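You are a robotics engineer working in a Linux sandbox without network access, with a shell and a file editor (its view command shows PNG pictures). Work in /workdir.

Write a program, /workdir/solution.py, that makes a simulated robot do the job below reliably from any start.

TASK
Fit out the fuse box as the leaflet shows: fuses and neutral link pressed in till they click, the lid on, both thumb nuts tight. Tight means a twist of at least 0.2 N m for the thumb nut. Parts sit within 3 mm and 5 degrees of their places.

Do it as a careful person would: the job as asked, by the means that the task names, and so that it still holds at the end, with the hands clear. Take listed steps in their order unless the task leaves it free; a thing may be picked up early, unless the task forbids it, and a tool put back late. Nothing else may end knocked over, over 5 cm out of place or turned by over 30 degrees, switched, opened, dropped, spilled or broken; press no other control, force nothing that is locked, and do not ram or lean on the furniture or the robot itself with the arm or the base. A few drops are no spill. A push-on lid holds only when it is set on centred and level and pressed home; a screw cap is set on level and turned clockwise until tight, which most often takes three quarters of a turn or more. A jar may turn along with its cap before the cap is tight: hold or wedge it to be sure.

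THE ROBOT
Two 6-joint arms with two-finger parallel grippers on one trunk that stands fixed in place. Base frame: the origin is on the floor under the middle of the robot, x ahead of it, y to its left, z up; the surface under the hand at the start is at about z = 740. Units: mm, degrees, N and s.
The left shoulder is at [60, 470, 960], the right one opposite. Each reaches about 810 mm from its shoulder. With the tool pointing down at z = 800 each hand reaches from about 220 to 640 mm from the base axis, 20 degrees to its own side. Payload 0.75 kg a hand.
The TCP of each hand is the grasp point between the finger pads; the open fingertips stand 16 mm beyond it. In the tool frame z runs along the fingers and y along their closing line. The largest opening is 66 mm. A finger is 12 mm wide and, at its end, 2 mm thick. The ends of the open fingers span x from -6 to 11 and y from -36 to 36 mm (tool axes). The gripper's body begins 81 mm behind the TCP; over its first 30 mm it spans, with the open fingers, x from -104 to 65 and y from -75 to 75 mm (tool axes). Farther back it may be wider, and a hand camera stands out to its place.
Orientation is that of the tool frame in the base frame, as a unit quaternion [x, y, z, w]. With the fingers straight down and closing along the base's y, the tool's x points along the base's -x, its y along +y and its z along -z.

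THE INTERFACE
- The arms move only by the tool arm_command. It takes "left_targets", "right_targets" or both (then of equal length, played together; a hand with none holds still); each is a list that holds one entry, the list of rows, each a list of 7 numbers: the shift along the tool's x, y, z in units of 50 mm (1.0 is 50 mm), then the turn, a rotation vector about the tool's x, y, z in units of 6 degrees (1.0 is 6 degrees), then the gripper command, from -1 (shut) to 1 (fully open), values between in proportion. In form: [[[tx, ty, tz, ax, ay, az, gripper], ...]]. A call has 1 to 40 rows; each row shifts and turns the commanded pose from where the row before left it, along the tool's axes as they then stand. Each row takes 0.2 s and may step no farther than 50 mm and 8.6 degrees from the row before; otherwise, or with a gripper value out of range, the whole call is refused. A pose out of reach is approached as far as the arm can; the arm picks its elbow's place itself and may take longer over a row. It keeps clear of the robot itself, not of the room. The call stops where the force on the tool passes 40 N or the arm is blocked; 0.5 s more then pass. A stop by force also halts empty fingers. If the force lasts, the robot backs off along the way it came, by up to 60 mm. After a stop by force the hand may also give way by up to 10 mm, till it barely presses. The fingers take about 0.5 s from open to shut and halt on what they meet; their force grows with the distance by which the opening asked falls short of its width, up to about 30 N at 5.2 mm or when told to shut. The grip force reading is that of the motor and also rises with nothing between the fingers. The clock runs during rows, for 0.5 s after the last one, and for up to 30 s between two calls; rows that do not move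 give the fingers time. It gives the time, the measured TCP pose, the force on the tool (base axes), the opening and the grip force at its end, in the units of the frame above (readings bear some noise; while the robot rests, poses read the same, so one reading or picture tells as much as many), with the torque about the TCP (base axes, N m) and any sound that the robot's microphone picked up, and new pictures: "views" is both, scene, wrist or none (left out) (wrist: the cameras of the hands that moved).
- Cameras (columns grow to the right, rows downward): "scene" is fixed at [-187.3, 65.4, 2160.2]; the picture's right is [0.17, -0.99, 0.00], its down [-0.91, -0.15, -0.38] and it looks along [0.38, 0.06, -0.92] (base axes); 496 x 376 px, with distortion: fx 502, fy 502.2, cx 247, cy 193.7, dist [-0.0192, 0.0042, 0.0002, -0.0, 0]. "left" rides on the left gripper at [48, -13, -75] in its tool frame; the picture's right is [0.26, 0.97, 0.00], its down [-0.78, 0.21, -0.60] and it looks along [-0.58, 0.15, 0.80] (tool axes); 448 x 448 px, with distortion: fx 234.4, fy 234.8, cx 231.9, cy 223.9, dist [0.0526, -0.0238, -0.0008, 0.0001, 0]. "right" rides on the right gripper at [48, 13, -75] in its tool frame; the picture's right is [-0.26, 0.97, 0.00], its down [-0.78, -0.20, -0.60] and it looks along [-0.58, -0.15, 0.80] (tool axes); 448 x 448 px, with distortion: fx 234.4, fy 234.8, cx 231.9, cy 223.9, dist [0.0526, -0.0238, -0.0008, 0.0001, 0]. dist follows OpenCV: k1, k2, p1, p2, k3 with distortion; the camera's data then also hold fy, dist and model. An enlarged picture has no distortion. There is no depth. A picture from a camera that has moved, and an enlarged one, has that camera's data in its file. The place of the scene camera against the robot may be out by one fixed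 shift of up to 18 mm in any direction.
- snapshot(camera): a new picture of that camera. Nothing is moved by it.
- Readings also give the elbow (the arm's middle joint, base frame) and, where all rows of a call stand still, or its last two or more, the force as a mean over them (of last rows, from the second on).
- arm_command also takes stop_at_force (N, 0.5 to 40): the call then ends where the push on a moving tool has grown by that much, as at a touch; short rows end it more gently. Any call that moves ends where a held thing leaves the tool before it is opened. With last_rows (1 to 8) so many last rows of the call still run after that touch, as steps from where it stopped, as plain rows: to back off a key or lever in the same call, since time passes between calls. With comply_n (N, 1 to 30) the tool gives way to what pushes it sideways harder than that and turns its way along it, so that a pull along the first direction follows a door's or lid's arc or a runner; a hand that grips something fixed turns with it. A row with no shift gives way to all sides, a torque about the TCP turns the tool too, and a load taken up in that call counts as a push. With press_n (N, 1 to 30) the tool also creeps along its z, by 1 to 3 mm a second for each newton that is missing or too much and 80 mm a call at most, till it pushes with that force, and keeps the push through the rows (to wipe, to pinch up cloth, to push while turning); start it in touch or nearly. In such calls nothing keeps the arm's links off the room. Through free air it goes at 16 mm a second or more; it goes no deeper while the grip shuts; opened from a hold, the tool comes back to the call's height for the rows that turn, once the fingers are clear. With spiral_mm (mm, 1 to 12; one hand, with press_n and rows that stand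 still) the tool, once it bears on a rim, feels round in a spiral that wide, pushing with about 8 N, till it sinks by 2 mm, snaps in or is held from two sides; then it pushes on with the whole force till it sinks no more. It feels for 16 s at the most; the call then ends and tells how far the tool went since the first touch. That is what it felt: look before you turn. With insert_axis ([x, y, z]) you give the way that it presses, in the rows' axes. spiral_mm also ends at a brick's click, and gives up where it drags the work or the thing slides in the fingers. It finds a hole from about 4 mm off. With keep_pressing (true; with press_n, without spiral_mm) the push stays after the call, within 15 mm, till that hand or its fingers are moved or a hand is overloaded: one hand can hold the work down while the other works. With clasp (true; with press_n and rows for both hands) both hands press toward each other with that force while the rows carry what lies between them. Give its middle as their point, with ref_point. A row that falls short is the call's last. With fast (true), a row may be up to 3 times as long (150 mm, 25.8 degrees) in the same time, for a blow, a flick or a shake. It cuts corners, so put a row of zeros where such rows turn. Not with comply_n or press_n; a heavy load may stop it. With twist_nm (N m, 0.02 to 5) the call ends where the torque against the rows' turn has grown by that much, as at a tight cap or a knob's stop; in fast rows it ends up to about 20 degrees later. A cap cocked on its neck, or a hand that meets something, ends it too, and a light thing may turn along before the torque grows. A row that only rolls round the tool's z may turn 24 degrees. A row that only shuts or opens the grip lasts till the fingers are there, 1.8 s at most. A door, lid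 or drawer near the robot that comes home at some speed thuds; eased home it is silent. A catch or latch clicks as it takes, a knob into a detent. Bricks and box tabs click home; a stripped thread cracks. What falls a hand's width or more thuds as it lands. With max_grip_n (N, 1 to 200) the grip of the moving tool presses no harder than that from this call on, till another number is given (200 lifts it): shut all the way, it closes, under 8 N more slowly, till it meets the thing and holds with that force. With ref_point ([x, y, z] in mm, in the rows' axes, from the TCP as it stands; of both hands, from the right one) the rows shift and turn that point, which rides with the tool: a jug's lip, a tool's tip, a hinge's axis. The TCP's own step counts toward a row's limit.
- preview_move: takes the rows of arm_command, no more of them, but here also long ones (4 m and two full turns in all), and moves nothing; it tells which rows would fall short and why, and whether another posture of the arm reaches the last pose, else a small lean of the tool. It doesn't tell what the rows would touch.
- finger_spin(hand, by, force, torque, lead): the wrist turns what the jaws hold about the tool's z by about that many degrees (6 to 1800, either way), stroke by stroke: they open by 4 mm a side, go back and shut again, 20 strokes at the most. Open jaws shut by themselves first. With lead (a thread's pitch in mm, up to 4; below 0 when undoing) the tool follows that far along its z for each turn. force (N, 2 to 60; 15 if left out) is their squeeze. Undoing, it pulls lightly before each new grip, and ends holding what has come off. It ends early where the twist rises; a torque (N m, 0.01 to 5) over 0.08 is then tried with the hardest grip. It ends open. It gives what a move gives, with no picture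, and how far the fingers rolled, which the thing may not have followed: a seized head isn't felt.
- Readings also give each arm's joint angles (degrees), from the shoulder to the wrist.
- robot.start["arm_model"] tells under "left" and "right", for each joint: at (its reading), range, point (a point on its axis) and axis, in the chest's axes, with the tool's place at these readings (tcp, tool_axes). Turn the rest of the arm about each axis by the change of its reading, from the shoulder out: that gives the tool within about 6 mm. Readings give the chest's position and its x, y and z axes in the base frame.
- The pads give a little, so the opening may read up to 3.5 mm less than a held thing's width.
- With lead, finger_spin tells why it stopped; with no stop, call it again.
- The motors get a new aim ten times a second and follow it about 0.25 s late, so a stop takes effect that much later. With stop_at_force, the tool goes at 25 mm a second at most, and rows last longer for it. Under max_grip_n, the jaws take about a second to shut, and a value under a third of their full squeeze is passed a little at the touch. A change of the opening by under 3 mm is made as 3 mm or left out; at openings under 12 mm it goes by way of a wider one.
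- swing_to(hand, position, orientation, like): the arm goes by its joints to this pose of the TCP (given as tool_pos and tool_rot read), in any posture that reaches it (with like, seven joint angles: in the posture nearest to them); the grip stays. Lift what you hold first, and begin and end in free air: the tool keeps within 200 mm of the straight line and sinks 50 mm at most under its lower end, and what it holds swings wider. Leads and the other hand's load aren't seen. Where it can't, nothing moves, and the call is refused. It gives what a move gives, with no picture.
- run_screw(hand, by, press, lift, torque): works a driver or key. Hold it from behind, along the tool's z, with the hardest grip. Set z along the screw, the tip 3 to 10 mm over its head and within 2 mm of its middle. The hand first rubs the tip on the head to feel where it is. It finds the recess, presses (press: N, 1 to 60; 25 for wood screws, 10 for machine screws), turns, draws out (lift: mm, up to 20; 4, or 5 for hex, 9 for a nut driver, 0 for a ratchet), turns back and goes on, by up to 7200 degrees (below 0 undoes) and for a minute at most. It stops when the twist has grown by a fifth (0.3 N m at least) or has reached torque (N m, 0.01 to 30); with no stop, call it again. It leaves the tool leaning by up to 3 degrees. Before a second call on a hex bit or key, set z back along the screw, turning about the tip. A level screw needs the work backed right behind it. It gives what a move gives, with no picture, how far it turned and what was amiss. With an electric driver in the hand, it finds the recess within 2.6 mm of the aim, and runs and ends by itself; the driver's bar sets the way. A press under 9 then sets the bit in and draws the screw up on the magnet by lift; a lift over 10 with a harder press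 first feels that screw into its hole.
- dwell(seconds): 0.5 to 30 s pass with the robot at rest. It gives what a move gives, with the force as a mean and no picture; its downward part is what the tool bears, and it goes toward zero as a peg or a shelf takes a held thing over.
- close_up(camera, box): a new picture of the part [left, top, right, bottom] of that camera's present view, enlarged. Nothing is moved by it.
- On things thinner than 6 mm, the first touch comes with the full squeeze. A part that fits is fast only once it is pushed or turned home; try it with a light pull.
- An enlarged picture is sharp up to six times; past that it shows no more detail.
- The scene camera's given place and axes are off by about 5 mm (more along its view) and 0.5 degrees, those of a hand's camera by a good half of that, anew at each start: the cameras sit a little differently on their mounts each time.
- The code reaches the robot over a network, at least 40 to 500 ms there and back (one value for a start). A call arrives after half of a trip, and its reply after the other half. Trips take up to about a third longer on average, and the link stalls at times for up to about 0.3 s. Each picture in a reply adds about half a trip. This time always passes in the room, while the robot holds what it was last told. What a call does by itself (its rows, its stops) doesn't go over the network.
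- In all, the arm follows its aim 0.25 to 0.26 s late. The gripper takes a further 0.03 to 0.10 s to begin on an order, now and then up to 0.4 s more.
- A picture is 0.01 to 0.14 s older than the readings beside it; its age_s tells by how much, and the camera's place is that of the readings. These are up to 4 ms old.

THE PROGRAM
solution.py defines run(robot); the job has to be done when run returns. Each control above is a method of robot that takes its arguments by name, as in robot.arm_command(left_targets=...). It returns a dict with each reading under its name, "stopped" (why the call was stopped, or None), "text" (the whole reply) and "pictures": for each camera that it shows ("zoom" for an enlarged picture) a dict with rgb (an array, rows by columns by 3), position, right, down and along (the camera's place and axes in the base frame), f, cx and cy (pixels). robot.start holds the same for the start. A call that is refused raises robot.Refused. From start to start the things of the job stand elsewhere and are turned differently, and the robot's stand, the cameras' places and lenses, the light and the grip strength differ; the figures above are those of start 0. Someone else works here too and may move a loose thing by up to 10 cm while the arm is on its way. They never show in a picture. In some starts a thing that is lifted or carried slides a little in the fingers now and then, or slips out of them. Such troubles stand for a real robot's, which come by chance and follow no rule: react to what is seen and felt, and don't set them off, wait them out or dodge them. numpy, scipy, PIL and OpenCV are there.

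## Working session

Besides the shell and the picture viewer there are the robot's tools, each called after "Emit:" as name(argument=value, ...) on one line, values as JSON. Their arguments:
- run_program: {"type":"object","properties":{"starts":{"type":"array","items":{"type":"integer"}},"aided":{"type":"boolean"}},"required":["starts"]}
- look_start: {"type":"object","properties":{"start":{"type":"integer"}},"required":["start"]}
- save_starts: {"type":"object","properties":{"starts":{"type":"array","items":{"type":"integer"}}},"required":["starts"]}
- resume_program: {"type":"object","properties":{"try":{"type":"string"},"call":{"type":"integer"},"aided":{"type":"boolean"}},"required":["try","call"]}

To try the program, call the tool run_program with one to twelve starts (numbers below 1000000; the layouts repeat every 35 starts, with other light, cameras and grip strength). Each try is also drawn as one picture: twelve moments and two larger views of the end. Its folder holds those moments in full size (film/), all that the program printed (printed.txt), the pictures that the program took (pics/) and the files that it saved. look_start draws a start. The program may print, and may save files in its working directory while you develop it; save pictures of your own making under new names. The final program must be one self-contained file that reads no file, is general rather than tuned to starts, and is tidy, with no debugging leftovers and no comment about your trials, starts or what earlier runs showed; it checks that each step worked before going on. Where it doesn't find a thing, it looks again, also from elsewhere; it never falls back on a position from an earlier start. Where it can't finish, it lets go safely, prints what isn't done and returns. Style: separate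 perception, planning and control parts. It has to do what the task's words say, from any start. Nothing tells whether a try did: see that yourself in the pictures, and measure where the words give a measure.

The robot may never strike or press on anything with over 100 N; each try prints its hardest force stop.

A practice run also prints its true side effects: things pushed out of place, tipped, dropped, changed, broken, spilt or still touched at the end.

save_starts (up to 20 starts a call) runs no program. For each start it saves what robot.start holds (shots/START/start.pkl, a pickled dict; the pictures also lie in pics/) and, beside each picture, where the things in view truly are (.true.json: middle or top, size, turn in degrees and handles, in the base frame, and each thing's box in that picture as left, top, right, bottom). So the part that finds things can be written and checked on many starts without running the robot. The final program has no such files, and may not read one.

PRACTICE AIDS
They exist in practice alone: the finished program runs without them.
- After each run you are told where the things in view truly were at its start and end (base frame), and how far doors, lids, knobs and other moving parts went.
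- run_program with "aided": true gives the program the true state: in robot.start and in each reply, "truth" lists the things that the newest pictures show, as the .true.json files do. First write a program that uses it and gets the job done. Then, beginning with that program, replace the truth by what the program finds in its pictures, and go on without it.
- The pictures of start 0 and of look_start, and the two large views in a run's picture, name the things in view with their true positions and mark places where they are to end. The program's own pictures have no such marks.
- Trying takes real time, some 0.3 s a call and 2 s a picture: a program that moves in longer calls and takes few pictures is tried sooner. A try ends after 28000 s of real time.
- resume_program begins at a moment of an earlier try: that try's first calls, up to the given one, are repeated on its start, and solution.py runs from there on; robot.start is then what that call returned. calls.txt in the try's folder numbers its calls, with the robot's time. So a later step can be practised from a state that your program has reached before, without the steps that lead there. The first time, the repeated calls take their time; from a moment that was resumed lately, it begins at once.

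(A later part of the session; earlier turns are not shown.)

```bash
cd /workdir && cat src/10_geometry.py src/20_shapes.py src/25_kinds.py
```

```text
import contextlib
import itertools

import cv2
import numpy as np
from scipy.linalg import block_diag
from scipy.optimize import linear_sum_assignment
from scipy.spatial import ConvexHull
from scipy.spatial.transform import Rotation


# =====================================================================================
# Geometry. Lengths in mm, angles in degrees; a pose is a 4 x 4 matrix.
# =====================================================================================

RAD = np.pi / 180
EX, EY, EZ = np.eye(3)
TABLE_Z = 740.0


def unit(v):
    v = np.asarray(v, float)
    return v / np.maximum(np.linalg.norm(v, axis=-1, keepdims=True), 1e-12)


def rot(vector):
    """Rotation matrix of a rotation vector."""
    return cv2.Rodrigues(np.asarray(vector, float) * RAD)[0]


def rotvec(matrix):
    return Rotation.from_matrix(matrix).as_rotvec(degrees=True)


def pose(place=(0, 0, 0), axes=None):
    T = np.eye(4)
    T[:3, 3] = place
    if axes is not None:
        T[:3, :3] = axes
    return T


def turn(x=0.0, y=0.0, z=0.0):
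    return pose(axes=rot((x, y, z)))


def shift(x=0.0, y=0.0, z=0.0):
    return pose((x, y, z))


def inv(T):
    return pose(-T[:3, :3].T @ T[:3, 3], T[:3, :3].T)


def apply(T, points):
    return np.asarray(points, float) @ T[:3, :3].T + T[:3, 3]


def nudge(T, d):
    """T shifted by d[:3] and turned by d[3:] about its own origin, both in the outer axes."""
    moved = np.array(T, float)
    moved[..., :3, :3] = rot(d[3:]) @ moved[..., :3, :3]
    moved[..., :3, 3] += d[:3]
    return moved


def between(A, B):
    """The nudge that takes pose A to pose B."""
    return np.r_[B[:3, 3] - A[:3, 3], rotvec(B[:3, :3] @ A[:3, :3].T)]


def skew(v):
    return np.array([[0, -v[2], v[1]], [v[2], 0, -v[0]], [-v[1], v[0], 0]])


def reframe(R):
    """Maps a nudge into other axes."""
    return np.kron(np.eye(2), R)


def lever(arm):
    """Maps a nudge of a body to the nudge of a point that rides on it at the end of arm."""
    M = np.eye(6)
    M[:3, 3:] = -skew(arm) * RAD
    return M


def spread(*sigmas):
    """Covariance of a nudge from six standard deviations, or from one for shifts and one for turns."""
    return np.diag(np.square(np.repeat(sigmas, 6 // len(sigmas))).astype(float))


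def angle(u, v):
    return np.degrees(np.arccos(np.clip(unit(u) @ unit(v), -1, 1)))


def heading(T):
    return np.degrees(np.arctan2(T[1, 0], T[0, 0]))


class Solid:
    """A convex body of one colour. Its edges are rows of (start, end, normal, other normal)."""

    def __init__(self, points, colour, weight=1.0):
        points = np.asarray(points, float)
        hull = ConvexHull(points)
        self.colour, self.weight, self.clear = np.array(colour, float), weight, False
        self.points = points[hull.vertices]
        planes = hull.equations
        same = np.abs(planes[:, None] - planes[None]).max(axis=2) < 1e-4
        self.planes = planes[np.unique(same.argmax(axis=1))]
        self.edges = np.array([
            [*points[np.intersect1d(hull.simplices[a], hull.simplices[b])], planes[a, :3], planes[b, :3]]
            for a, near in enumerate(hull.neighbors) for b in near if a < b and not same[a, b]])

    def distance(self, points):
        """At least how far points lie outside; below zero inside."""
        return (points @ self.planes[:, :3].T + self.planes[:, 3]).max(axis=-1)

    def skin(self, pitch):
        """The corners, and points about a pitch apart all over the surface."""
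        points = [self.points]
        for a, b, c in self.points[ConvexHull(self.points).simplices]:
            count = int(3 * max(map(np.linalg.norm, (b - a, c - a, c - b))) / pitch) + 1
            u, v = np.array([(i, j) for i in range(count + 1) for j in range(count + 1 - i)]).T[..., None] / count
            points.append(a + u * (b - a) + v * (c - a))
        points = np.vstack(points)
        first = np.unique(np.round(points / pitch), axis=0, return_index=True)[1]
        return points[np.union1d(first, np.arange(len(self.points)))]


def block(x, y, z, colour, weight=1.0):
    """A cuboid; each extent is a pair of bounds or a half width."""
    bounds = [(-v, v) if np.isscalar(v) else v for v in (x, y, z)]
    return Solid(list(itertools.product(*bounds)), colour, weight)


def prism(outline, z, colour, weight=1.0):
    return Solid([(x, y, h) for x, y in outline for h in z], colour, weight)


def ring(x, y, radius, sides=20, phase=0.0):
    a = np.arange(sides) * 2 * np.pi / sides + phase * RAD
    return np.c_[x + radius * np.cos(a), y + radius * np.sin(a)]


def lathe(x, y, profile, colour, weight=1.0, sides=20):
    """An upright round body from (height, radius) pairs."""
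    return Solid([(*p, z) for z, radius in profile for p in ring(x, y, radius, sides)], colour, weight)


class Shape:
    """A rigid set of solids, with points sampled along their edges."""

    def __init__(self, solids, pitch=2.0):
        self.solids = solids
        self.points = np.vstack([s.points for s in solids])
        self.low, self.high = self.points.min(axis=0), self.points.max(axis=0)
        self.centre = (self.low + self.high) / 2
        self.radius = np.linalg.norm(self.high - self.low) / 2
        rows = []
        for solid in solids:
            for start, end, first, second in solid.edges if solid.weight else ():
                count = max(1, int(np.linalg.norm(end - start) / pitch))
                rows += [np.r_[start + (end - start) * (k + 0.5) / count, unit(end - start), first, second,
                               solid.weight, k == 0] for k in range(count)]
        rows = np.reshape(rows, (-1, 14))
        self.sample, self.tangent, self.first, self.second = np.split(rows[:, :12], 4, axis=1)
        self.weight, self.edge = rows[:, 12], np.cumsum(rows[:, 13]).astype(int)


# =====================================================================================
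# What the things look like. In the box's frame x points to the wall with the two narrow
# notches, y toward L1 and z up from the table. A part's origin is under its middle.
# =====================================================================================

GREY, FLOOR, CERAMIC = (140, 141, 136), (125, 122, 114), (200, 197, 186)
BRASS, COPPER, STEEL = (215, 185, 80), (185, 110, 55), (190, 190, 190)
WHITE, METAL, BLUE, BLACK = (205, 203, 195), (155, 155, 155), (40, 85, 175), (38, 38, 40)
RED, YELLOW, GREEN, ORANGE = (165, 30, 32), (195, 175, 35), (45, 150, 60), (230, 130, 30)
WOOD, SMOKE, FINGER = (110, 75, 35), (150, 162, 168), (45, 45, 47)

SIGNS = (-1, 1)
WAYS = (72.0, 24.0, -24.0, -72.0)
GUIDES = (48.0, 0.0, -48.0)
POSTS = ((80.0, 90.0), (-80.0, -90.0))
WALL_TOP, LID_HEIGHT, STUD_TOP = 35.9, 54.0, 97.3
RACK_SLOTS = (45.0, 0.0, -45.0)


def span(sign, low, high):
    return sorted((sign * low, sign * high))


def bar(x, section, colour, weight=1.0):
    """A body along x from its cross-section, given as (y, z) pairs."""
    return Solid([(end, y, z) for end in x for y, z in section], colour, weight)


def box_shape():
    solids = [block(91.1, 102.1, (0, 6), FLOOR, 0)]
    for s in SIGNS:
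        solids += [block(95, span(s, 102.1, 106), (0, WALL_TOP), GREY),
                   block(span(s, 91.1, 95), 102.1, (0, 10), GREY),
                   block((-95, -91.1), span(s, 22.6, 102.1), (10, WALL_TOP), GREY)]
        solids += [block((x - 10.7, x + 10.7), span(s, 106, 123.3), (0, 4.5), GREY, 0.4) for x in (-60, 60)]
    solids += [block((91.1, 95), y, (10, WALL_TOP), GREY) for y in ((-102.1, -48.7), (-19.3, 15.3), (44.7, 102.1))]
    for y in WAYS:
        solids.append(block(41.8, (y - 14.8, y + 14.8), (6, 15.2), CERAMIC))
        for s in SIGNS:
            solids += [block(span(s, 49.2, 66.8), (y - 7.8, y + 7.8), (6, 29.7), BRASS),
                       prism(ring(s * 58, y, 4.3, 6, 30), (29.7, 29.9), (115, 100, 85)),
                       block(span(s, 38.9, 49.2), (y - 5.8, y + 5.8), (15.2, 18.5), COPPER)]
            jaw = ((3.4, 15.2), (6.4, 15.2), (6.4, 42.6), (5.5, 42.6), (3.4, 38.9))
            solids += [bar(span(s, 29.65, 38.9), [(y + t * a, z) for a, z in jaw], COPPER) for t in SIGNS]
    for y, s in itertools.product(GUIDES, SIGNS):
        cheek = ((1.9, 6), (4.95, 6), (4.95, 27.9), (1.9, 24.2))
        solids += [bar(span(s, 35.1, 44.55), [(y + t * a, z) for a, z in cheek], GREY, 0.5) for t in SIGNS]
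        solids.append(block(span(s, 44.55, 46.8), (y - 4.95, y + 4.95), (6, 27.9), GREY, 0.5))
        if y:
            solids += [lathe(s * 58, y, ((6, 5.5), (29.9, 5.5)), (150, 151, 147), 0.4),
                       lathe(s * 58, y, ((29.9, 3.05), (40.9, 3.05), (43.1, 1.75)), (165, 166, 162), 0.4, 14)]
    for x, y in POSTS:
        solids += [lathe(x, y, ((6, 6.6), (84.7, 6.6)), (150, 151, 147)),
                   lathe(x, y, ((84.7, 2.7), (94.5, 2.7), (STUD_TOP, 2.0)), STEEL, 0.6, 14)]
    return Shape(solids, 2.5)


def blades(start):
    section = [(t * y, z) for t in SIGNS for y, z in ((3, 23.9), (3, 11), (2, 8.9))]
    return [bar(span(s, start, 39), section, WHITE) for s in SIGNS]


def fuse_shape():
    solids = [block(23.4, 14.1, (0.2, 39.8), WHITE), *blades(27.9)]
    for s in SIGNS:
        solids += [block(span(s, 23.4, 27.9), 14.5, (0, 39.8), METAL),
                   block(span(s, 24.7, 26.5), 7, (39.8, 47.8), METAL, 0.6)]
    return Shape(solids, 1.2)


def link_shape():
    return Shape([block(27.2, 10.8, (0.3, 25.7), BLUE), block(21.8, 6.8, (25.7, 47.7), BLUE), *blades(27.2)], 1.2)


def grommet_shape(half):
    flange = ((8.8, 0), (8.8, 25.5), (3.55, 25.5), (2.45, 23), (2.45, 2.5), (3.55, 0))
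    solids = [bar((-half, half), [(s * y, z) for y, z in flange], BLACK) for s in SIGNS]
    return Shape([*solids, block(half - 5, 2.4, (0, 25.5), BLACK)], 1.0)


def partition_shape():
    """Its faces mirror their surroundings at a slant, so that its lower edge is hardly to be trusted."""
    shape = Shape([block(44, 1.5, (0, 66), ORANGE)], 1.2)
    shape.weight = np.interp(shape.sample[:, 2], (0, 15), (0.15, 1.0))
    return shape


def cover_shape(colour):
    holes = [lathe(x, 0, ((7, 3.5), (7.1, 3.5)), (50, 50, 35), 1.0, 14) for x in (-48, 48)]
    return Shape([block(82, 10, (0, 7), colour), block(21.7, 5.7, (7, 23.8), colour, 0.6), *holes], 1.2)


def nut_shape():
    return Shape([lathe(0, 0, ((7.7, 13.5), (20, 13.5)), RED, 1.0, 28), lathe(0, 0, ((0, 7), (7.7, 7)), RED, 0.3),
                  lathe(0, 0, ((20, 3.1), (20.1, 3.1)), (45, 15, 15), 1.0, 14)], 1.2)


def lid_shape():
    top = LID_HEIGHT
    solids = [block(94.9, 105.9, (0, top), SMOKE, 0.5), block(7.4, 34.7, (top, 76), WHITE)]
    solids[0].clear = True
    for radius, lift, colour in ((24.2, 0.1, (65, 65, 60)), (19.0, 0.2, (215, 195, 45))):
        corners = [(radius, 0), (-radius / 2, 0.81 * radius), (-radius / 2, -0.81 * radius)]
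        solids.append(prism(np.array(corners) - (50.8, 0), (top, top + lift), colour, 2.0))
    for x, y in POSTS:
        solids += [lathe(x, y, ((top, 7.5), (top + 0.1, 7.5)), (200, 202, 200), 1.5),
                   lathe(x, y, ((top, 4.5), (top + 0.2, 4.5)), (120, 130, 140), 2.0, 16)]
    return Shape(solids, 1.6)


def rack_shape():
    rails = [block(33.7, span(s, 2, 8.9) + np.array(y), (6, 21.8), (100, 65, 28)) for y in RACK_SLOTS for s in SIGNS]
    return Shape([block(33.7, 61.8, (0, 6), WOOD), *rails], 2.0)


def finger_shape(gap):
    """Both fingers in the tool's frame. Only their fronts are true enough to be fitted."""
    sections = ((16, -0.45, 9.5, -0.4, 0.5), (-25, -14.8, 17.7, 3.4, 18.5), (-38, -20, 21, 4.5, 24),
                (-52, -25, 30, 6, 26), (-66, -25, 28, 7, 25))
    solids = [Solid([(x, s * (gap / 2 + y), z) for z, x0, x1, y0, y1 in part for x in (x0, x1) for y in (y0, y1)],
                    FINGER, weight)
              for s in SIGNS for part, weight in ((sections[:2], 1), (sections[1:3], 0), (sections[2:], 0))]
    shape = Shape(solids, 1.0)
    shape.weight = np.where(shape.sample[:, 2] > -23, shape.weight, 1e-6)
    return shape


def leaflet_shape():
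    return Shape([Solid([(x + t, y, z) for x, z in ((0, 0), (134, 265)) for t in (0, 3) for y in (-210, 210)], WHITE)], 4.0)


# =====================================================================================
# The kinds of things: how they lie, how they are found and held, and where they belong.
# =====================================================================================

TIP = np.array([3.5, 0.0, 16.0])


class Grip:
    """The tool's pose in a thing's frame and the width between the fingers. Only a grip that fits may
    be used to put the thing into the box."""

    def __init__(self, T, width, cost, fits):
        self.pose, self.width, self.cost, self.fits = T, width, cost, fits
        self.to_take, self.to_leave = min(width + 14, 66), min(max(width + 7, 14), 66)


def pinch(axis, width, tips, leans, way_in=-EZ, cost=0.0, fits=True, tip=TIP):
    """Grips that close along an axis with the fingertips at given points, leaning about that axis."""
    grips = []
    for point, lean, sign in itertools.product(tips, leans, SIGNS):
        z = rot(lean * axis) @ way_in
        R = np.c_[np.cross(sign * axis, z), sign * axis, z]
        grips.append(Grip(pose(point - R @ tip, R), width, cost, fits))
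    return grips


class Kind:
    """mark is a patch to look for: its colour's name, its middle, its radius and how far off it may seem.
    rests are turns that leave the thing lying on a table, each with the headings to be told apart.
    twins are the headings at which it is the same again; after a flip it only looks much the same.
    Its weight is in N."""

    def __init__(self, name, shape, mark, rests, grips=(), twins=(0, 180), flips=(), weight=0.0):
        self.name, self.shape, self.grips, self.flips, self.weight = name, shape, grips, flips, weight
        self.colour, self.mark, self.mark_radius, self.slack = mark
        self.twins = [turn(z=a) for a in twins]
        self.hull = Solid(shape.points, GREY).skin(shape.radius / 6)
        self.rests = [(self.grounded(T), headings) for T, headings in rests]

    def grounded(self, T):
        """The pose raised or lowered till the thing just touches the plane z = 0."""
        return shift(z=-apply(T, self.shape.points)[:, 2].min()) @ T

    def settled(self, T):
        """The pose on the table that a thing falls into from T."""
        ups = [(rest @ twin)[2, :3] for rest, _ in self.rests for twin in self.twins]
        up = T[:3, :3] @ max(ups, key=lambda up: up @ T[2, :3])
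        return shift(z=TABLE_Z) @ self.grounded(nudge(T, np.r_[0, 0, 0, unit(np.cross(up, EZ)) * angle(up, EZ)]))


UPRIGHT, ON_SIDE, UPSIDE_DOWN = turn(), turn(x=90), turn(x=180)
HALF_ROUND, ALL_ROUND, FACING = range(0, 180, 12), range(0, 360, 12), range(-30, 31, 5)
LEANS = (-50, -40, -30, -20, -10, 0, 10, 20, 30, 40, 50)


def sideways(width, height, ahead, up):
    """Grips from foot to top on a thing that lies on its side. At the farthest lean the fingertips go
    ahead of its middle and up from it by so much."""
    return [grip for s in SIGNS for lean in (*LEANS, -45, 45) for grip in
            pinch(EZ, width, [(-s * ahead * lean / 50, -s * up * abs(lean) / 50, height)], [lean], s * EY, 1.0, False)]


def endways(width, y, z, leans, cost):
    """Grips on the two ends of a thing, beside its blades. At a lean of 90 they come straight at its side."""
    return [grip for s in SIGNS for grip in pinch(-s * EX, width, [(0, s * y, z)], leans, cost=cost, fits=False)]


def grommet_kind(name, half):
    return Kind(name, grommet_shape(half), ("black", (0, 0, 13), 12, 12), [(UPRIGHT, HALF_ROUND)],
                pinch(EY, 17.9, [(0, 0, 13)], LEANS) + pinch(EY, 17.9, [(0, 0, 18)], LEANS, cost=1.5)
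                + pinch(EX, 2 * half, [(0, 0, 12)], LEANS[1::2], cost=3.0, fits=False))


def cover_kind(name, colour):
    return Kind(name + " cover", cover_shape(colour), (name, (0, 0, 12), 35, 24), [(UPRIGHT, range(0, 180, 5))],
                pinch(EX, 43.4, [(0, 0, 12)], LEANS) + pinch(EY, 11.4, [(0, 0, 12)], LEANS)
                + pinch(EY, 11.4, [(-14, 0, 12), (14, 0, 12)], LEANS, cost=2.0))


BOX = Kind("fuse box", box_shape(), ("brown", (0, 0, 30), 55, 40), [(UPRIGHT, FACING)])
LEAFLET = Kind("leaflet", leaflet_shape(), ("pale", (40, 0, 80), 70, 130), [(UPRIGHT, FACING)])
RACK = Kind("rack", rack_shape(), ("brown", (0, 0, 25), 35, 25), [(UPRIGHT, FACING)])
WIDE_GROMMET, NARROW_GROMMET = grommet_kind("wide grommet", 27), grommet_kind("narrow grommet", 19)
FUSE = Kind("fuse", fuse_shape(), ("pale", (0, 0, 20), 16, 12),
            [(UPRIGHT, HALF_ROUND), (ON_SIDE, ALL_ROUND), (UPSIDE_DOWN, ())],
            pinch(EY, 28.2, [(0, 0, 23)], LEANS) + pinch(EY, 28.2, [(0, 0, 28)], LEANS, cost=1.0) + sideways(39.6, 20, 7, 5)
            + endways(55.8, 5.5, 28.5, (40, 45, 50), 0.0) + endways(55.8, 8, 24, [70], 3.0)
            + endways(55.8, 8, 13, [110], 3.0) + endways(55.8, 7, 8, (120, 130, 140), 3.0),
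            flips=[shift(z=40) @ UPSIDE_DOWN])
LINK = Kind("neutral link", link_shape(), ("blue", (0, 0, 22), 16, 9), [(UPRIGHT, HALF_ROUND), (ON_SIDE, ALL_ROUND)],
            pinch(EY, 13.6, [(0, 0, 31)], LEANS) + pinch(EX, 43.6, [(0, 0, 35)], (*LEANS, -45, 45), cost=0.5)
            + sideways(47.4, 24, -8, 0) + endways(43.6, 0, 36, (60, 75, 90), 1.0)
            + endways(54.4, 6, 6.5, (120, 130, 140), 4.0))
PARTITION = Kind("partition", partition_shape(), ("brown", (0, 0, 33), 25, 12),
                 [(ON_SIDE, HALF_ROUND)], pinch(EY, 3, [(0, 0, 53)], LEANS)
                 + pinch(EY, 3, [(-15, 0, 53), (15, 0, 53)], LEANS, cost=1.0)
                 + pinch(EY, 3, [(-28, 0, 51), (28, 0, 51)], (*LEANS, -60, 60), cost=2.0, fits=False))
GREEN_COVER, YELLOW_COVER = cover_kind("green", GREEN), cover_kind("yellow", YELLOW)
LID = Kind("lid", lid_shape(), ("yellow", (-51, 0, LID_HEIGHT), 8, 4), [(UPRIGHT, range(0, 360, 5))],
           pinch(EX, 15, [(0, 0, 61)], LEANS[1:-1]), twins=[0], weight=3.0)
NUT_WIDTH = 27.0
NUT = Kind("thumb nut", nut_shape(), ("red", (0, 0, 14), 9, 4), [(UPRIGHT, [0])],
           [grip for axis in (rot(a * EZ) @ EY for a in range(0, 180, 30))
            for grip in pinch(axis, NUT_WIDTH, [(0, 0, 5)], [0], tip=TIP * EZ)
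            + pinch(axis, NUT_WIDTH, [(0, 0, 10)], (-45, -30, -15, 15, 30, 45), cost=1.0, fits=False)], range(0, 360, 30))


class Seat:
    """A place in the box for one thing. entry is how high above it the thing first has to fit. half is half
    the length of what goes in, where that fits closely from end to end."""

    DIP = 8.0

    def __init__(self, name, kind, T, entry, presses=(12, 24, 31), half=0.0, clicks=False):
        self.name, self.kind, self.pose, self.entry, self.presses = name, kind, T, entry, presses
        self.half, self.clicks = half, clicks

    def receives(self, T, aim):
        """Whether a thing at a pose from the seat's is inside the mouth with both ends, as it was aimed to be."""
        reach = self.half or min(self.kind.shape.high[0], 48)
        ends = np.array([(-reach, 0, 0), (reach, 0, 0)])
        offsets = apply(T, ends) - ends
        return np.abs(offsets[:, :2]).max() < 3.2 and offsets[:, 2].max() < max(aim[2, 3] + 4, self.entry - 9)

    @staticmethod
    def holds(T, share=1.0):
        """Whether a thing at a pose from the seat's is within a share of the tolerance. It can't be too low."""
        miss = between(np.eye(4), T)
        miss[2] = max(miss[2], 0)
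        return np.linalg.norm(miss[:3]) < 3 * share and np.linalg.norm(miss[3:]) < 5 * share

    def way_in(self, end, sway):
        """Poses, from the seat's, that lead the thing into the mouth. A close fit goes in by the corner at one
        end, which is then drawn up against its side of the mouth. A loose one sways on its way down."""
        if not self.half:
            phases, heights = np.linspace(0, 4 * np.pi, 17), np.linspace(5, -9, 17)
            return [shift(end * sway * np.sin(phase), 0.5 * sway * np.sin(phase / 2), self.entry + height)
                    for phase, height in zip(phases, heights)][::1 if sway else 4]
        slant, beyond = np.degrees(np.arcsin(self.DIP / 2 / self.half)), 2 + 0.5 * sway
        keys = ((0, -3, 5, 1), (4, -3, 1.5 - self.DIP, 1), (8, beyond, 1 - self.DIP, 1), (10, beyond, 1 - self.DIP, 1),
                (14, beyond, -3 - self.DIP, 0.5), (18, 0, -7 - self.DIP, 0))
        rows, *columns = np.transpose(keys)
        return [shift(end * (self.half + x), 0, self.entry + z) @ turn(y=end * slant * share) @ shift(-end * self.half)
                for x, z, share in np.transpose([np.interp(np.arange(19), rows, column) for column in columns])]


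ACROSS, FIRMLY = turn(z=90), (26, 32, 37, 42)
LID_SEAT = Seat("lid", LID, shift(z=WALL_TOP), 12.5)
STEPS = (
    [Seat("far left grommet", NARROW_GROMMET, shift(93.05, 30, 10) @ ACROSS, 26, FIRMLY, half=14),
     Seat("far right grommet", NARROW_GROMMET, shift(93.05, -34, 10) @ ACROSS, 26, FIRMLY, half=14),
     Seat("near grommet", WIDE_GROMMET, shift(-93.05, 0, 10) @ ACROSS, 26, FIRMLY, half=22)],
    [*(Seat(f"fuse L{k + 1}", FUSE, shift(0, y, 15.2), 27.5, FIRMLY, clicks=True) for k, y in enumerate(WAYS[:3])),
     Seat("neutral link", LINK, shift(0, WAYS[3], 15.2), 27.5, FIRMLY, clicks=True)],
    [Seat(f"partition {k + 1}", PARTITION, shift(0, y, 6), 22, half=44) for k, y in enumerate(sorted(GUIDES))],
    [Seat("green cover", GREEN_COVER, shift(58, 0, 29.9) @ ACROSS, 13.2),
     Seat("yellow cover", YELLOW_COVER, shift(-58, 0, 29.9) @ ACROSS, 13.2)],
    [LID_SEAT],
    [Seat(name + " thumb nut", NUT, shift(x, y, WALL_TOP + LID_HEIGHT), STUD_TOP - WALL_TOP - LID_HEIGHT)
     for name, (x, y) in zip(("far", "near"), POSTS)],
)
```

```bash
cd /workdir && cat src/30_vision.py src/35_plan_view.py
```

```text
# =====================================================================================
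# Perception, first layer: fitting the edges of a known shape to a picture.
# Poses in this layer are given in the camera's frame (x right, y down, z along).
# =====================================================================================

TABLE_COLOUR = np.array([100.0, 122.0, 148.0])
DARK_FLOOR = 14.0
VEIL = 2.3  # how much a clear lid weakens the contrasts behind it
SHARED_ERROR = 0.35  # the part of an edge point's variance that all points of its edge have in common


class View:
    """A picture without distortion, with the pose that its camera was reported to have."""

    def __init__(self, picture):
        rgb = np.ascontiguousarray(picture["rgb"])
        self.f = float(picture["f"])
        self.middle = np.array([picture["cx"], picture["cy"]]) - 0.5
        if picture.get("dist") is not None:
            lens = np.array([[self.f, 0, self.middle[0]], [0, picture["fy"], self.middle[1]], [0, 0, 1]])
            ideal = lens.copy()
            ideal[1, 1] = self.f
            maps = cv2.initUndistortRectifyMap(lens, np.array(picture["dist"], float), None, ideal,
                                               rgb.shape[1::-1], cv2.CV_32FC1)
            rgb = cv2.remap(rgb, *maps, cv2.INTER_CUBIC, borderMode=cv2.BORDER_REPLICATE)
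        self.rgb = rgb
        self.size = np.array(rgb.shape[1::-1])
        axes = np.c_[picture["right"], picture["down"], picture["along"]]
        self.pose = pose(picture["position"], Rotation.from_matrix(axes).as_matrix())
        self.hidden = np.zeros(rgb.shape[:2], bool)
        self._blurred = {}

    def project(self, points):
        return points[..., :2] / np.maximum(points[..., 2:], 1.0) * self.f + self.middle

    def rays(self, pixels):
        pixels = np.asarray(pixels, float)
        return np.concatenate([(pixels - self.middle) / self.f, np.ones(pixels.shape[:-1] + (1,))], axis=-1)

    def shows(self, pixels, margin=3):
        return np.all((pixels >= margin) & (pixels < self.size - margin), axis=-1)

    def blurred(self, sigma):
        if sigma not in self._blurred:
            self._blurred[sigma] = cv2.GaussianBlur(self.rgb.astype(np.float32), (0, 0), sigma)
        return self._blurred[sigma]

    def colours(self, pixels, sigma=0.7):
        """Colours at a two-dimensional array of pixels."""
        return cv2.remap(self.blurred(sigma), pixels.astype(np.float32), None, cv2.INTER_LINEAR,
                         borderMode=cv2.BORDER_REPLICATE)


def cast(view, bodies, pixels):
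    """What the rays through pixels meet first among (shape, pose) pairs: depth, normal, colour, body, and
    whether it is veiled. They pass through the clear solids of all but the first."""
    rays = view.rays(pixels)
    depth, veil = np.full((2, len(rays)), np.inf)
    normal = np.zeros((len(rays), 3))
    colour = np.tile(TABLE_COLOUR, (len(rays), 1))
    owner = np.full(len(rays), -1)
    for index, (shape, T) in enumerate(bodies):
        origin, local = inv(T)[:3, 3], rays @ T[:3, :3]
        aim = shape.centre - origin
        near = np.flatnonzero(np.linalg.norm(np.cross(unit(local), aim), axis=1) < shape.radius)
        for solid in shape.solids if len(near) else ():
            corners = apply(T, solid.points)
            if corners[:, 2].max() < 1:
                continue
            chosen = near
            if corners[:, 2].min() > 1:
                outline = view.project(corners)
                chosen = near[np.all((pixels[near] >= outline.min(axis=0))
                                     & (pixels[near] <= outline.max(axis=0)), axis=1)]
                if not len(chosen):
                    continue
            slope = local[chosen] @ solid.planes[:, :3].T
            slope[np.abs(slope) < 1e-12] = 1e-12
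            reach = -(solid.planes[:, :3] @ origin + solid.planes[:, 3]) / slope
            entries = np.where(slope < 0, reach, -np.inf)
            enter, leave = entries.max(axis=1), np.where(slope > 0, reach, np.inf).min(axis=1)
            hit = (enter < leave) & (enter > 0) & (enter < depth[chosen])
            rows = chosen[hit]
            if solid.clear and index > 0:
                veil[rows] = enter[hit]
                continue
            depth[rows], colour[rows], owner[rows] = enter[hit], solid.colour, index
            normal[rows] = solid.planes[entries[hit].argmax(axis=1), :3] @ T[:3, :3].T
    return depth, normal, colour, owner, veil < depth


class Outline:
    """The edge points of a shape that a camera should see, with the contrast expected across each."""

    def __init__(self, view, shape, T, others=(), limit=900, known_ground=True):
        points = apply(T, shape.sample)
        first = np.sum(shape.first @ T[:3, :3].T * points, axis=1) < 0
        second = np.sum(shape.second @ T[:3, :3].T * points, axis=1) < 0
        sharp = np.sum(shape.first * shape.second, axis=1) < 0.85
        keep = ((first != second) | (first & sharp)) & (points[:, 2] > 15) & view.shows(view.project(points))
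        index = np.flatnonzero(keep)
        if len(index) > 2 * limit:
            index = index[np.linspace(0, len(index) - 1, 2 * limit).astype(int)]
        self.view, self.point, self.tangent = view, shape.sample[index], shape.tangent[index]
        points, pixels, across = self.place(T)
        depth, normal, colour, owner, veiled = (
            a.reshape(3, len(index), *a.shape[1:]) for a in
            cast(view, [(shape, T), *others], np.vstack([pixels, pixels - 1.2 * across, pixels + 1.2 * across])))
        self.contrast = np.log(colour[2] + DARK_FLOOR) - np.log(colour[1] + DARK_FLOOR)
        crease = np.linalg.norm(normal[2] - normal[1], axis=1) > 0.5
        change = np.abs(self.contrast).max(axis=1) > 0.02
        in_front = (owner[1:] > 0) & (depth[1:] < points[:, 2] - 0.5)
        seen = (depth[0] > points[:, 2] - 0.4) & (crease | change) & ~in_front.any(axis=0)
        open_ground = (owner[1:] < 0).any(axis=0)
        if not known_ground:
            self.contrast[open_ground] = 0
        self.weight = shape.weight[index] * np.where(change | open_ground, 1.0, 0.35)
        chosen = np.flatnonzero(seen)
        if len(chosen) > limit:
            chosen = chosen[np.linspace(0, len(chosen) - 1, limit).astype(int)]
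        self.index = index[chosen]
        self.point, self.tangent = self.point[chosen], self.tangent[chosen]
        self.contrast, self.weight = self.contrast[chosen], self.weight[chosen]
        self.gain = np.where(veiled[0, chosen], VEIL, 1.0)

    def __len__(self):
        return len(self.point)

    def place(self, T):
        """The points in the camera's frame, their pixels and the picture's direction across the edge."""
        points = apply(T, self.point)
        pixels = self.view.project(points)
        along = unit(self.view.project(points + 0.1 * self.tangent @ T[:3, :3].T) - pixels)
        return points, pixels, along[:, ::-1] * (1, -1)

    def jacobian(self, T):
        """How far each point moves across its edge, in pixels, for a nudge of the shape."""
        points, _, across = self.place(T)
        slope = np.c_[across, -np.sum(across * points[:, :2], axis=1) / points[:, 2]] * self.view.f / points[:, 2:]
        return np.c_[slope, np.cross(points - T[:3, 3], slope) * RAD]

    def likeness(self, steps):
        """From 0 to 1: how well colour steps (points by candidates by 3) agree with the expected ones."""
        def split(v):
            grey = v.mean(axis=-1, keepdims=True)
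            return np.concatenate([grey, 1.3 * (v - grey)], axis=-1)

        steps, wanted = split(steps * self.gain[:, None, None]), split(self.contrast)[:, None]
        size, wanted_size = np.linalg.norm(steps, axis=-1), np.linalg.norm(wanted, axis=-1)
        agreement = np.sum(steps * wanted, axis=-1) / np.maximum(size * wanted_size, 1e-6)
        trust = np.clip((wanted_size - 0.25) / 0.45, 0, 1)
        needed = 0.1 + 0.15 * wanted_size
        return size ** 2 / (size ** 2 + needed ** 2) * (1 - trust + trust * np.clip(agreement + 0.15, 0, 1))

    def measure(self, T, reach):
        """For each point the offset to the best edge within reach pixels, and that edge's quality."""
        _, pixels, across = self.place(T)
        span = int(np.ceil(reach)) + 3
        offsets = np.arange(-span, span + 1)
        line = pixels[:, None] + offsets[None, :, None] * across[:, None]
        along = (across[:, ::-1] * (1, -1))[:, None]
        profile = sum(self.view.colours(line + k * along) for k in (-2, -1, 0, 1, 2)) / 5
        logs = np.log(profile + DARK_FLOOR)
        likeness = self.likeness(logs[:, 4:] - logs[:, :-4])
        slope = np.linalg.norm(profile[:, 2:] - profile[:, :-2], axis=2)
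        before, here, after = slope[:, :-2], slope[:, 1:-1], slope[:, 2:]
        peak = (here >= before) & (here > after)
        where = offsets[2:-2] + 0.5 * (before - after) / np.minimum(before - 2 * here + after, -1e-6)
        where = np.where(peak, where, offsets[2:-2])
        quality = likeness * peak * self.view.shows(line[:, 2:-2], 1)
        best = np.argmax(quality * np.exp(-0.5 * (where / (0.7 * reach)) ** 2), axis=1)
        rows = np.arange(len(best))
        return where[rows, best], quality[rows, best]

    def support(self, T, tolerance=1.5):
        """The share of the outline that the picture confirms."""
        if len(self) < 8:
            return 0.0
        offset, quality = self.measure(T, 2 * tolerance)
        return float(np.average(quality * np.exp(-0.5 * (offset / tolerance) ** 2), weights=self.weight))

    def vote(self, T, moves, sigma):
        """Coarse support for each of many sets of pixel moves (sets by points by 2)."""
        _, pixels, across = self.place(T)
        pixels = (pixels + moves).transpose(1, 0, 2)
        step = (1.3 * sigma * across)[:, None]
        steps = (np.log(self.view.colours(pixels + step, sigma) + DARK_FLOOR)
                 - np.log(self.view.colours(pixels - step, sigma) + DARK_FLOOR))
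        return self.weight @ (self.likeness(steps) * self.view.shows(pixels, 0)) / self.weight.sum()


class Fit:
    """A fitted pose with the number of edge points in sight and the share of them that is confirmed.
    The picture's own say about a nudge from that pose is given as information and pull. Its merit is
    its support, less something for having strayed from the guess."""

    def __init__(self, T, count, support=0.0, information=np.zeros((6, 6)), pull=np.zeros(6), strayed=0.0):
        self.pose, self.count, self.support, self.information, self.pull = T, count, support, information, pull
        self.merit = support - min(0.008 * strayed, 0.12)


def refine(view, shape, T, guess, covariance, others=(), reaches=(7, 5, 4, 3, 2.5, 2), known_ground=True):
    """Pulls the shape's edges onto the picture's, from pose T, held to a guess of the given covariance."""
    prior = np.linalg.inv(covariance)
    for count, reach in enumerate(reaches):
        if count % 2 == 0:
            outline = Outline(view, shape, T, others, known_ground=known_ground)
            if len(outline) < 8:
                return Fit(T, len(outline))
        offset, quality = outline.measure(T, reach)
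        J, strayed = outline.jacobian(T), between(guess, T)
        edge = shape.edge[outline.index]
        share = outline.weight / (1 + SHARED_ERROR * np.bincount(edge, quality)[edge])
        base = quality * share * min(2.0, 150 / share.sum())
        step = np.zeros(6)
        for scale in (reach, 0.5 * reach, 0.3 * reach, 0.3 * reach):
            weight = base / (1 + ((offset - J @ step) / scale) ** 2) ** 2 / max(1.0, 0.4 * reach) ** 2
            information = J.T * weight @ J
            step = np.linalg.solve(information + prior, J.T @ (weight * offset) - prior @ strayed)
        T = nudge(T, step)
    return Fit(T, len(outline), outline.support(T), information, J.T @ (weight * (offset - J @ step)),
               (strayed + step) @ prior @ (strayed + step))


def search(view, shape, guess, covariance, others=(), known_ground=True, keep=3):
    """Finds a shape near a guess: tries many poses that the covariance allows, then refines the best few."""
    rng = np.random.default_rng(0)
    outline = Outline(view, shape, guess, others, 160, known_ground)
    if len(outline) < 8:
        return Fit(guess, len(outline))
    root = np.linalg.cholesky(covariance)
    pixels = outline.place(guess)[1]

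    def score(draws, sigma):
        nudges = draws @ root.T
        turns = Rotation.from_rotvec(nudges[:, 3:], degrees=True).as_matrix()
        points = (outline.point @ guess[:3, :3].T) @ turns.transpose(0, 2, 1) + (guess[:3, 3] + nudges[:, :3])[:, None]
        return outline.vote(guess, view.project(points) - pixels, sigma) - 0.002 * np.sum(draws ** 2, axis=1)

    moves = outline.jacobian(guess) @ root
    gains, modes = np.linalg.eigh(moves.T @ moves / len(moves))
    gains = np.sqrt(np.maximum(gains, 1e-9))
    starts = [guess]
    if gains.max() > 1.5:
        sigma = float(np.clip(np.round(gains.max() / 5), 2, 5))
        draws = np.vstack([np.zeros(6), rng.normal(size=(2500, 6)) * np.where(gains > sigma, 1.3, 0.3) @ modes.T])
        for grain in (sigma, max(2.0, sigma - 2)):
            leaders = draws[np.argsort(-score(draws, grain))[:40]]
            jitter = rng.normal(size=(40, 25, 6)) * np.minimum(0.6, 0.8 * grain / gains) @ modes.T
            draws = np.vstack([leaders, (leaders[:, None] + jitter).reshape(-1, 6)])
        draws, starts = draws[np.argsort(-score(draws, 2.0))], []
        while len(draws) and len(starts) < keep:
            starts.append(nudge(guess, root @ draws[0]))
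            draws = draws[np.linalg.norm((draws - draws[0]) @ modes * gains, axis=1) > 4]
    fits = [refine(view, shape, T, guess, covariance, others, known_ground=known_ground) for T in starts]
    most = max(1, *(fit.count for fit in fits))
    return max(fits, key=lambda fit: fit.merit - fit.support * max(0.0, 0.8 - fit.count / most))


# =====================================================================================
# Perception, second layer: finding things on the table by their colours and outlines.
# =====================================================================================

AREA_LOW, AREA_HIGH = np.array([170.0, -520.0]), np.array([820.0, 800.0])
FAIR_MATCH, GOOD_MATCH = 0.3, 0.5


def top_view(views):
    """Joins pictures from one viewpoint, the best last, into one that looks straight down. Its pixels
    are millimetres on the table: columns run along -y and rows along -x."""
    eye = views[0].pose[:3, 3]
    rows, columns = (AREA_HIGH - AREA_LOW).astype(int)
    top = View(dict(rgb=np.zeros((rows, columns, 3), np.uint8), f=eye[2] - TABLE_Z, position=eye, right=-EY, down=-EX,
                    along=-EZ, cx=AREA_HIGH[1] - eye[1] + 0.5, cy=AREA_HIGH[0] - eye[0] + 0.5))
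    rays = top.rays(np.dstack(np.meshgrid(np.arange(columns), np.arange(rows)))) @ top.pose[:3, :3].T
    picture = np.zeros((rows, columns, 3), np.float32)
    top.covered = np.zeros((rows, columns), bool)
    for view in views:
        local = rays @ view.pose[:3, :3]
        pixels = view.project(1000 * local)
        inside = view.shows(pixels, 1) & (local[..., 2] > 0)
        inside &= cv2.remap(view.hidden.astype(np.uint8), pixels.astype(np.float32), None, cv2.INTER_NEAREST) == 0
        warped = cv2.remap(view.rgb, pixels.astype(np.float32), None, cv2.INTER_CUBIC).astype(np.float32)
        shared = inside & top.covered
        if shared.sum() > 1000:
            warped *= picture[shared].mean(axis=0) / warped[shared].mean(axis=0)
        picture[inside] = warped[inside]
        top.covered |= inside
    top.rgb = np.clip(picture, 0, 255).astype(np.uint8)
    return top


def colour_names(rgb):
    """The name of the colour of each pixel of a picture in which the table has its usual colour."""
    rgb = np.asarray(rgb, np.float32)
    hue, saturation, value = np.moveaxis(cv2.cvtColor(rgb.reshape(-1, 1, 3), cv2.COLOR_RGB2HSV).reshape(rgb.shape), -1, 0)
    cold = (hue > 175) & (hue < 260)
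    strong = saturation > 0.27
    return np.select([value < np.interp(saturation, (0.15, 0.3, 0.5, 0.55), (82, 58, 50, 0)), cold & (saturation > 0.58), cold & (saturation > 0.19),
                      strong & ((hue < 11) | (hue > 330)), strong & (hue < 39), strong & (hue < 75), strong & (hue <= 175)],
                     ["black", "blue", "table", "red", "brown", "yellow", "green"], "pale")


def silhouette(view, bodies, margin=0):
    """Mask of the pixels that (shape, pose) pairs cover."""
    mask = np.zeros(view.size[::-1], np.uint8)
    for shape, T in bodies:
        for solid in shape.solids:
            corners = apply(T, solid.points)
            if corners[:, 2].max() > 1:
                pixels = np.clip(view.project(corners), -2e4, 2e4).round().astype(np.int32)
                cv2.fillConvexPoly(mask, cv2.convexHull(pixels), 1)
    return cv2.dilate(mask, disc(margin)) > 0


def disc(radius):
    return cv2.getStructuringElement(cv2.MORPH_ELLIPSE, (2 * int(radius) + 1,) * 2)


class Finder:
    """Looks for things in a top view. Poses are given in the base frame, as that view has it."""

    def __init__(self, top):
        self.top, self.into = top, inv(top.pose)
        seen = top.rgb[top.covered].astype(float)
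        blueness = seen[:, 2] / (seen[:, 0] + DARK_FLOOR)
        table = np.median(seen[(blueness >= np.median(blueness)) & (seen.sum(axis=1) > 120)], axis=0)
        self.names = np.where(top.covered, colour_names(top.blurred(1.0) * (TABLE_COLOUR / table)), "")
        bare = cv2.morphologyEx((self.names == "table").astype(np.uint8), cv2.MORPH_OPEN, disc(8))
        self.table = np.zeros_like(bare)
        if bare.any():
            cv2.fillConvexPoly(self.table, cv2.convexHull(cv2.findNonZero(bare)), 1)

    def patches(self, kind, known, count):
        """Middles of the strongest patches of a kind's colour that the known bodies don't account for."""
        mask = (self.names == kind.colour) & (self.table > 0) & ~silhouette(self.top, known, 2)
        small = cv2.resize(mask.astype(np.float32), None, fx=0.25, fy=0.25, interpolation=cv2.INTER_AREA)
        sigma = kind.mark_radius / 4
        strength = cv2.GaussianBlur(small, (0, 0), sigma) - cv2.GaussianBlur(small, (0, 0), 2.5 * sigma)
        peaks = np.argwhere((strength == cv2.dilate(strength, disc(sigma + 1))) & (strength > 0.1 * strength.max())
                            & (strength > 0.003))
        return 4.0 * peaks[np.argsort(-strength[tuple(peaks.T)])[:count], ::-1] + 1.5

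    def fill(self, kind, T, known):
        """How far the pixels that the thing should cover have the colours that it should show."""
        rows, columns = np.nonzero(silhouette(self.top, [(kind.shape, T)])[::2, ::2] & self.top.covered[::2, ::2])
        colours, owner = cast(self.top, [(kind.shape, T), *known], 2.0 * np.c_[columns, rows])[2:4]
        if np.sum(owner == 0) < 20:
            return 0.0
        due, seen = colour_names(colours[owner == 0]), self.names[2 * rows, 2 * columns][owner == 0]
        return (np.mean(seen == due) + np.sum((seen == due) & (due == kind.colour)) / max(1, np.sum(due == kind.colour))) / 2

    def identify(self, kind, pixel, known):
        """The score, from 0 to 1, and the pose of the best match for a thing whose mark is near a pixel."""
        ray = self.top.pose[:3, :3] @ self.top.rays(pixel)
        eye = self.top.pose[:3, 3]
        grain = 2.0 if kind.slack < 20 else 4.0
        steps = np.arange(-kind.slack, kind.slack + 1, grain)
        moves = np.array(list(itertools.product(steps, steps)))
        trials = []
        for rest, headings in kind.rests:
            for yaw in headings:
                T = shift(z=TABLE_Z) @ turn(z=yaw) @ rest
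                mark = apply(T, kind.mark)
                T = self.into @ pose(eye + ray * (mark[2] - eye[2]) / ray[2] - mark) @ T
                outline = Outline(self.top, kind.shape, T, limit=140)
                if len(outline) >= 8:
                    votes = outline.vote(T, moves[:, None], grain)
                    trials.append((votes.max(), shift(*moves[votes.argmax()]) @ T))
        best = (0.0, None)
        for _, T in sorted(trials, key=lambda trial: -trial[0])[:4]:
            fit = search(self.top, kind.shape, T, spread(grain, grain, 1, 0.3, 0.3, 4), known, keep=1)
            best = max(best, (fit.support * self.fill(kind, fit.pose, known), fit.pose), key=lambda pair: pair[0])
        return best

    def find(self, kinds, bodies):
        """Looks for one thing for each entry of kinds, all of one colour, among known (shape, pose) bodies.
        Gives a pose or None for each."""
        known = [(shape, self.into @ T) for shape, T in bodies]
        matches, taken = [], np.zeros(self.names.shape, bool)
        for pixel in self.patches(kinds[0], known, len(kinds) + 4):
            if taken[int(pixel[1]), int(pixel[0])]:
                continue
            match = {kind: self.identify(kind, pixel, known) for kind in dict.fromkeys(kinds)}
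            best = max(match, key=lambda kind: match[kind][0])
            if match[best][0] > FAIR_MATCH:
                matches.append(match)
                taken |= silhouette(self.top, [(best.shape, match[best][1])], 3)
            if sum(max(score for score, _ in m.values()) > GOOD_MATCH for m in matches) >= len(kinds):
                break
        poses = [None] * len(kinds)
        scores = np.reshape([[match[kind][0] for kind in kinds] for match in matches], (-1, len(kinds)))
        for row, column in zip(*linear_sum_assignment(scores, maximize=True)):
            if scores[row, column] > FAIR_MATCH:
                poses[column] = self.top.pose @ matches[row][kinds[column]][1]
        return poses
```

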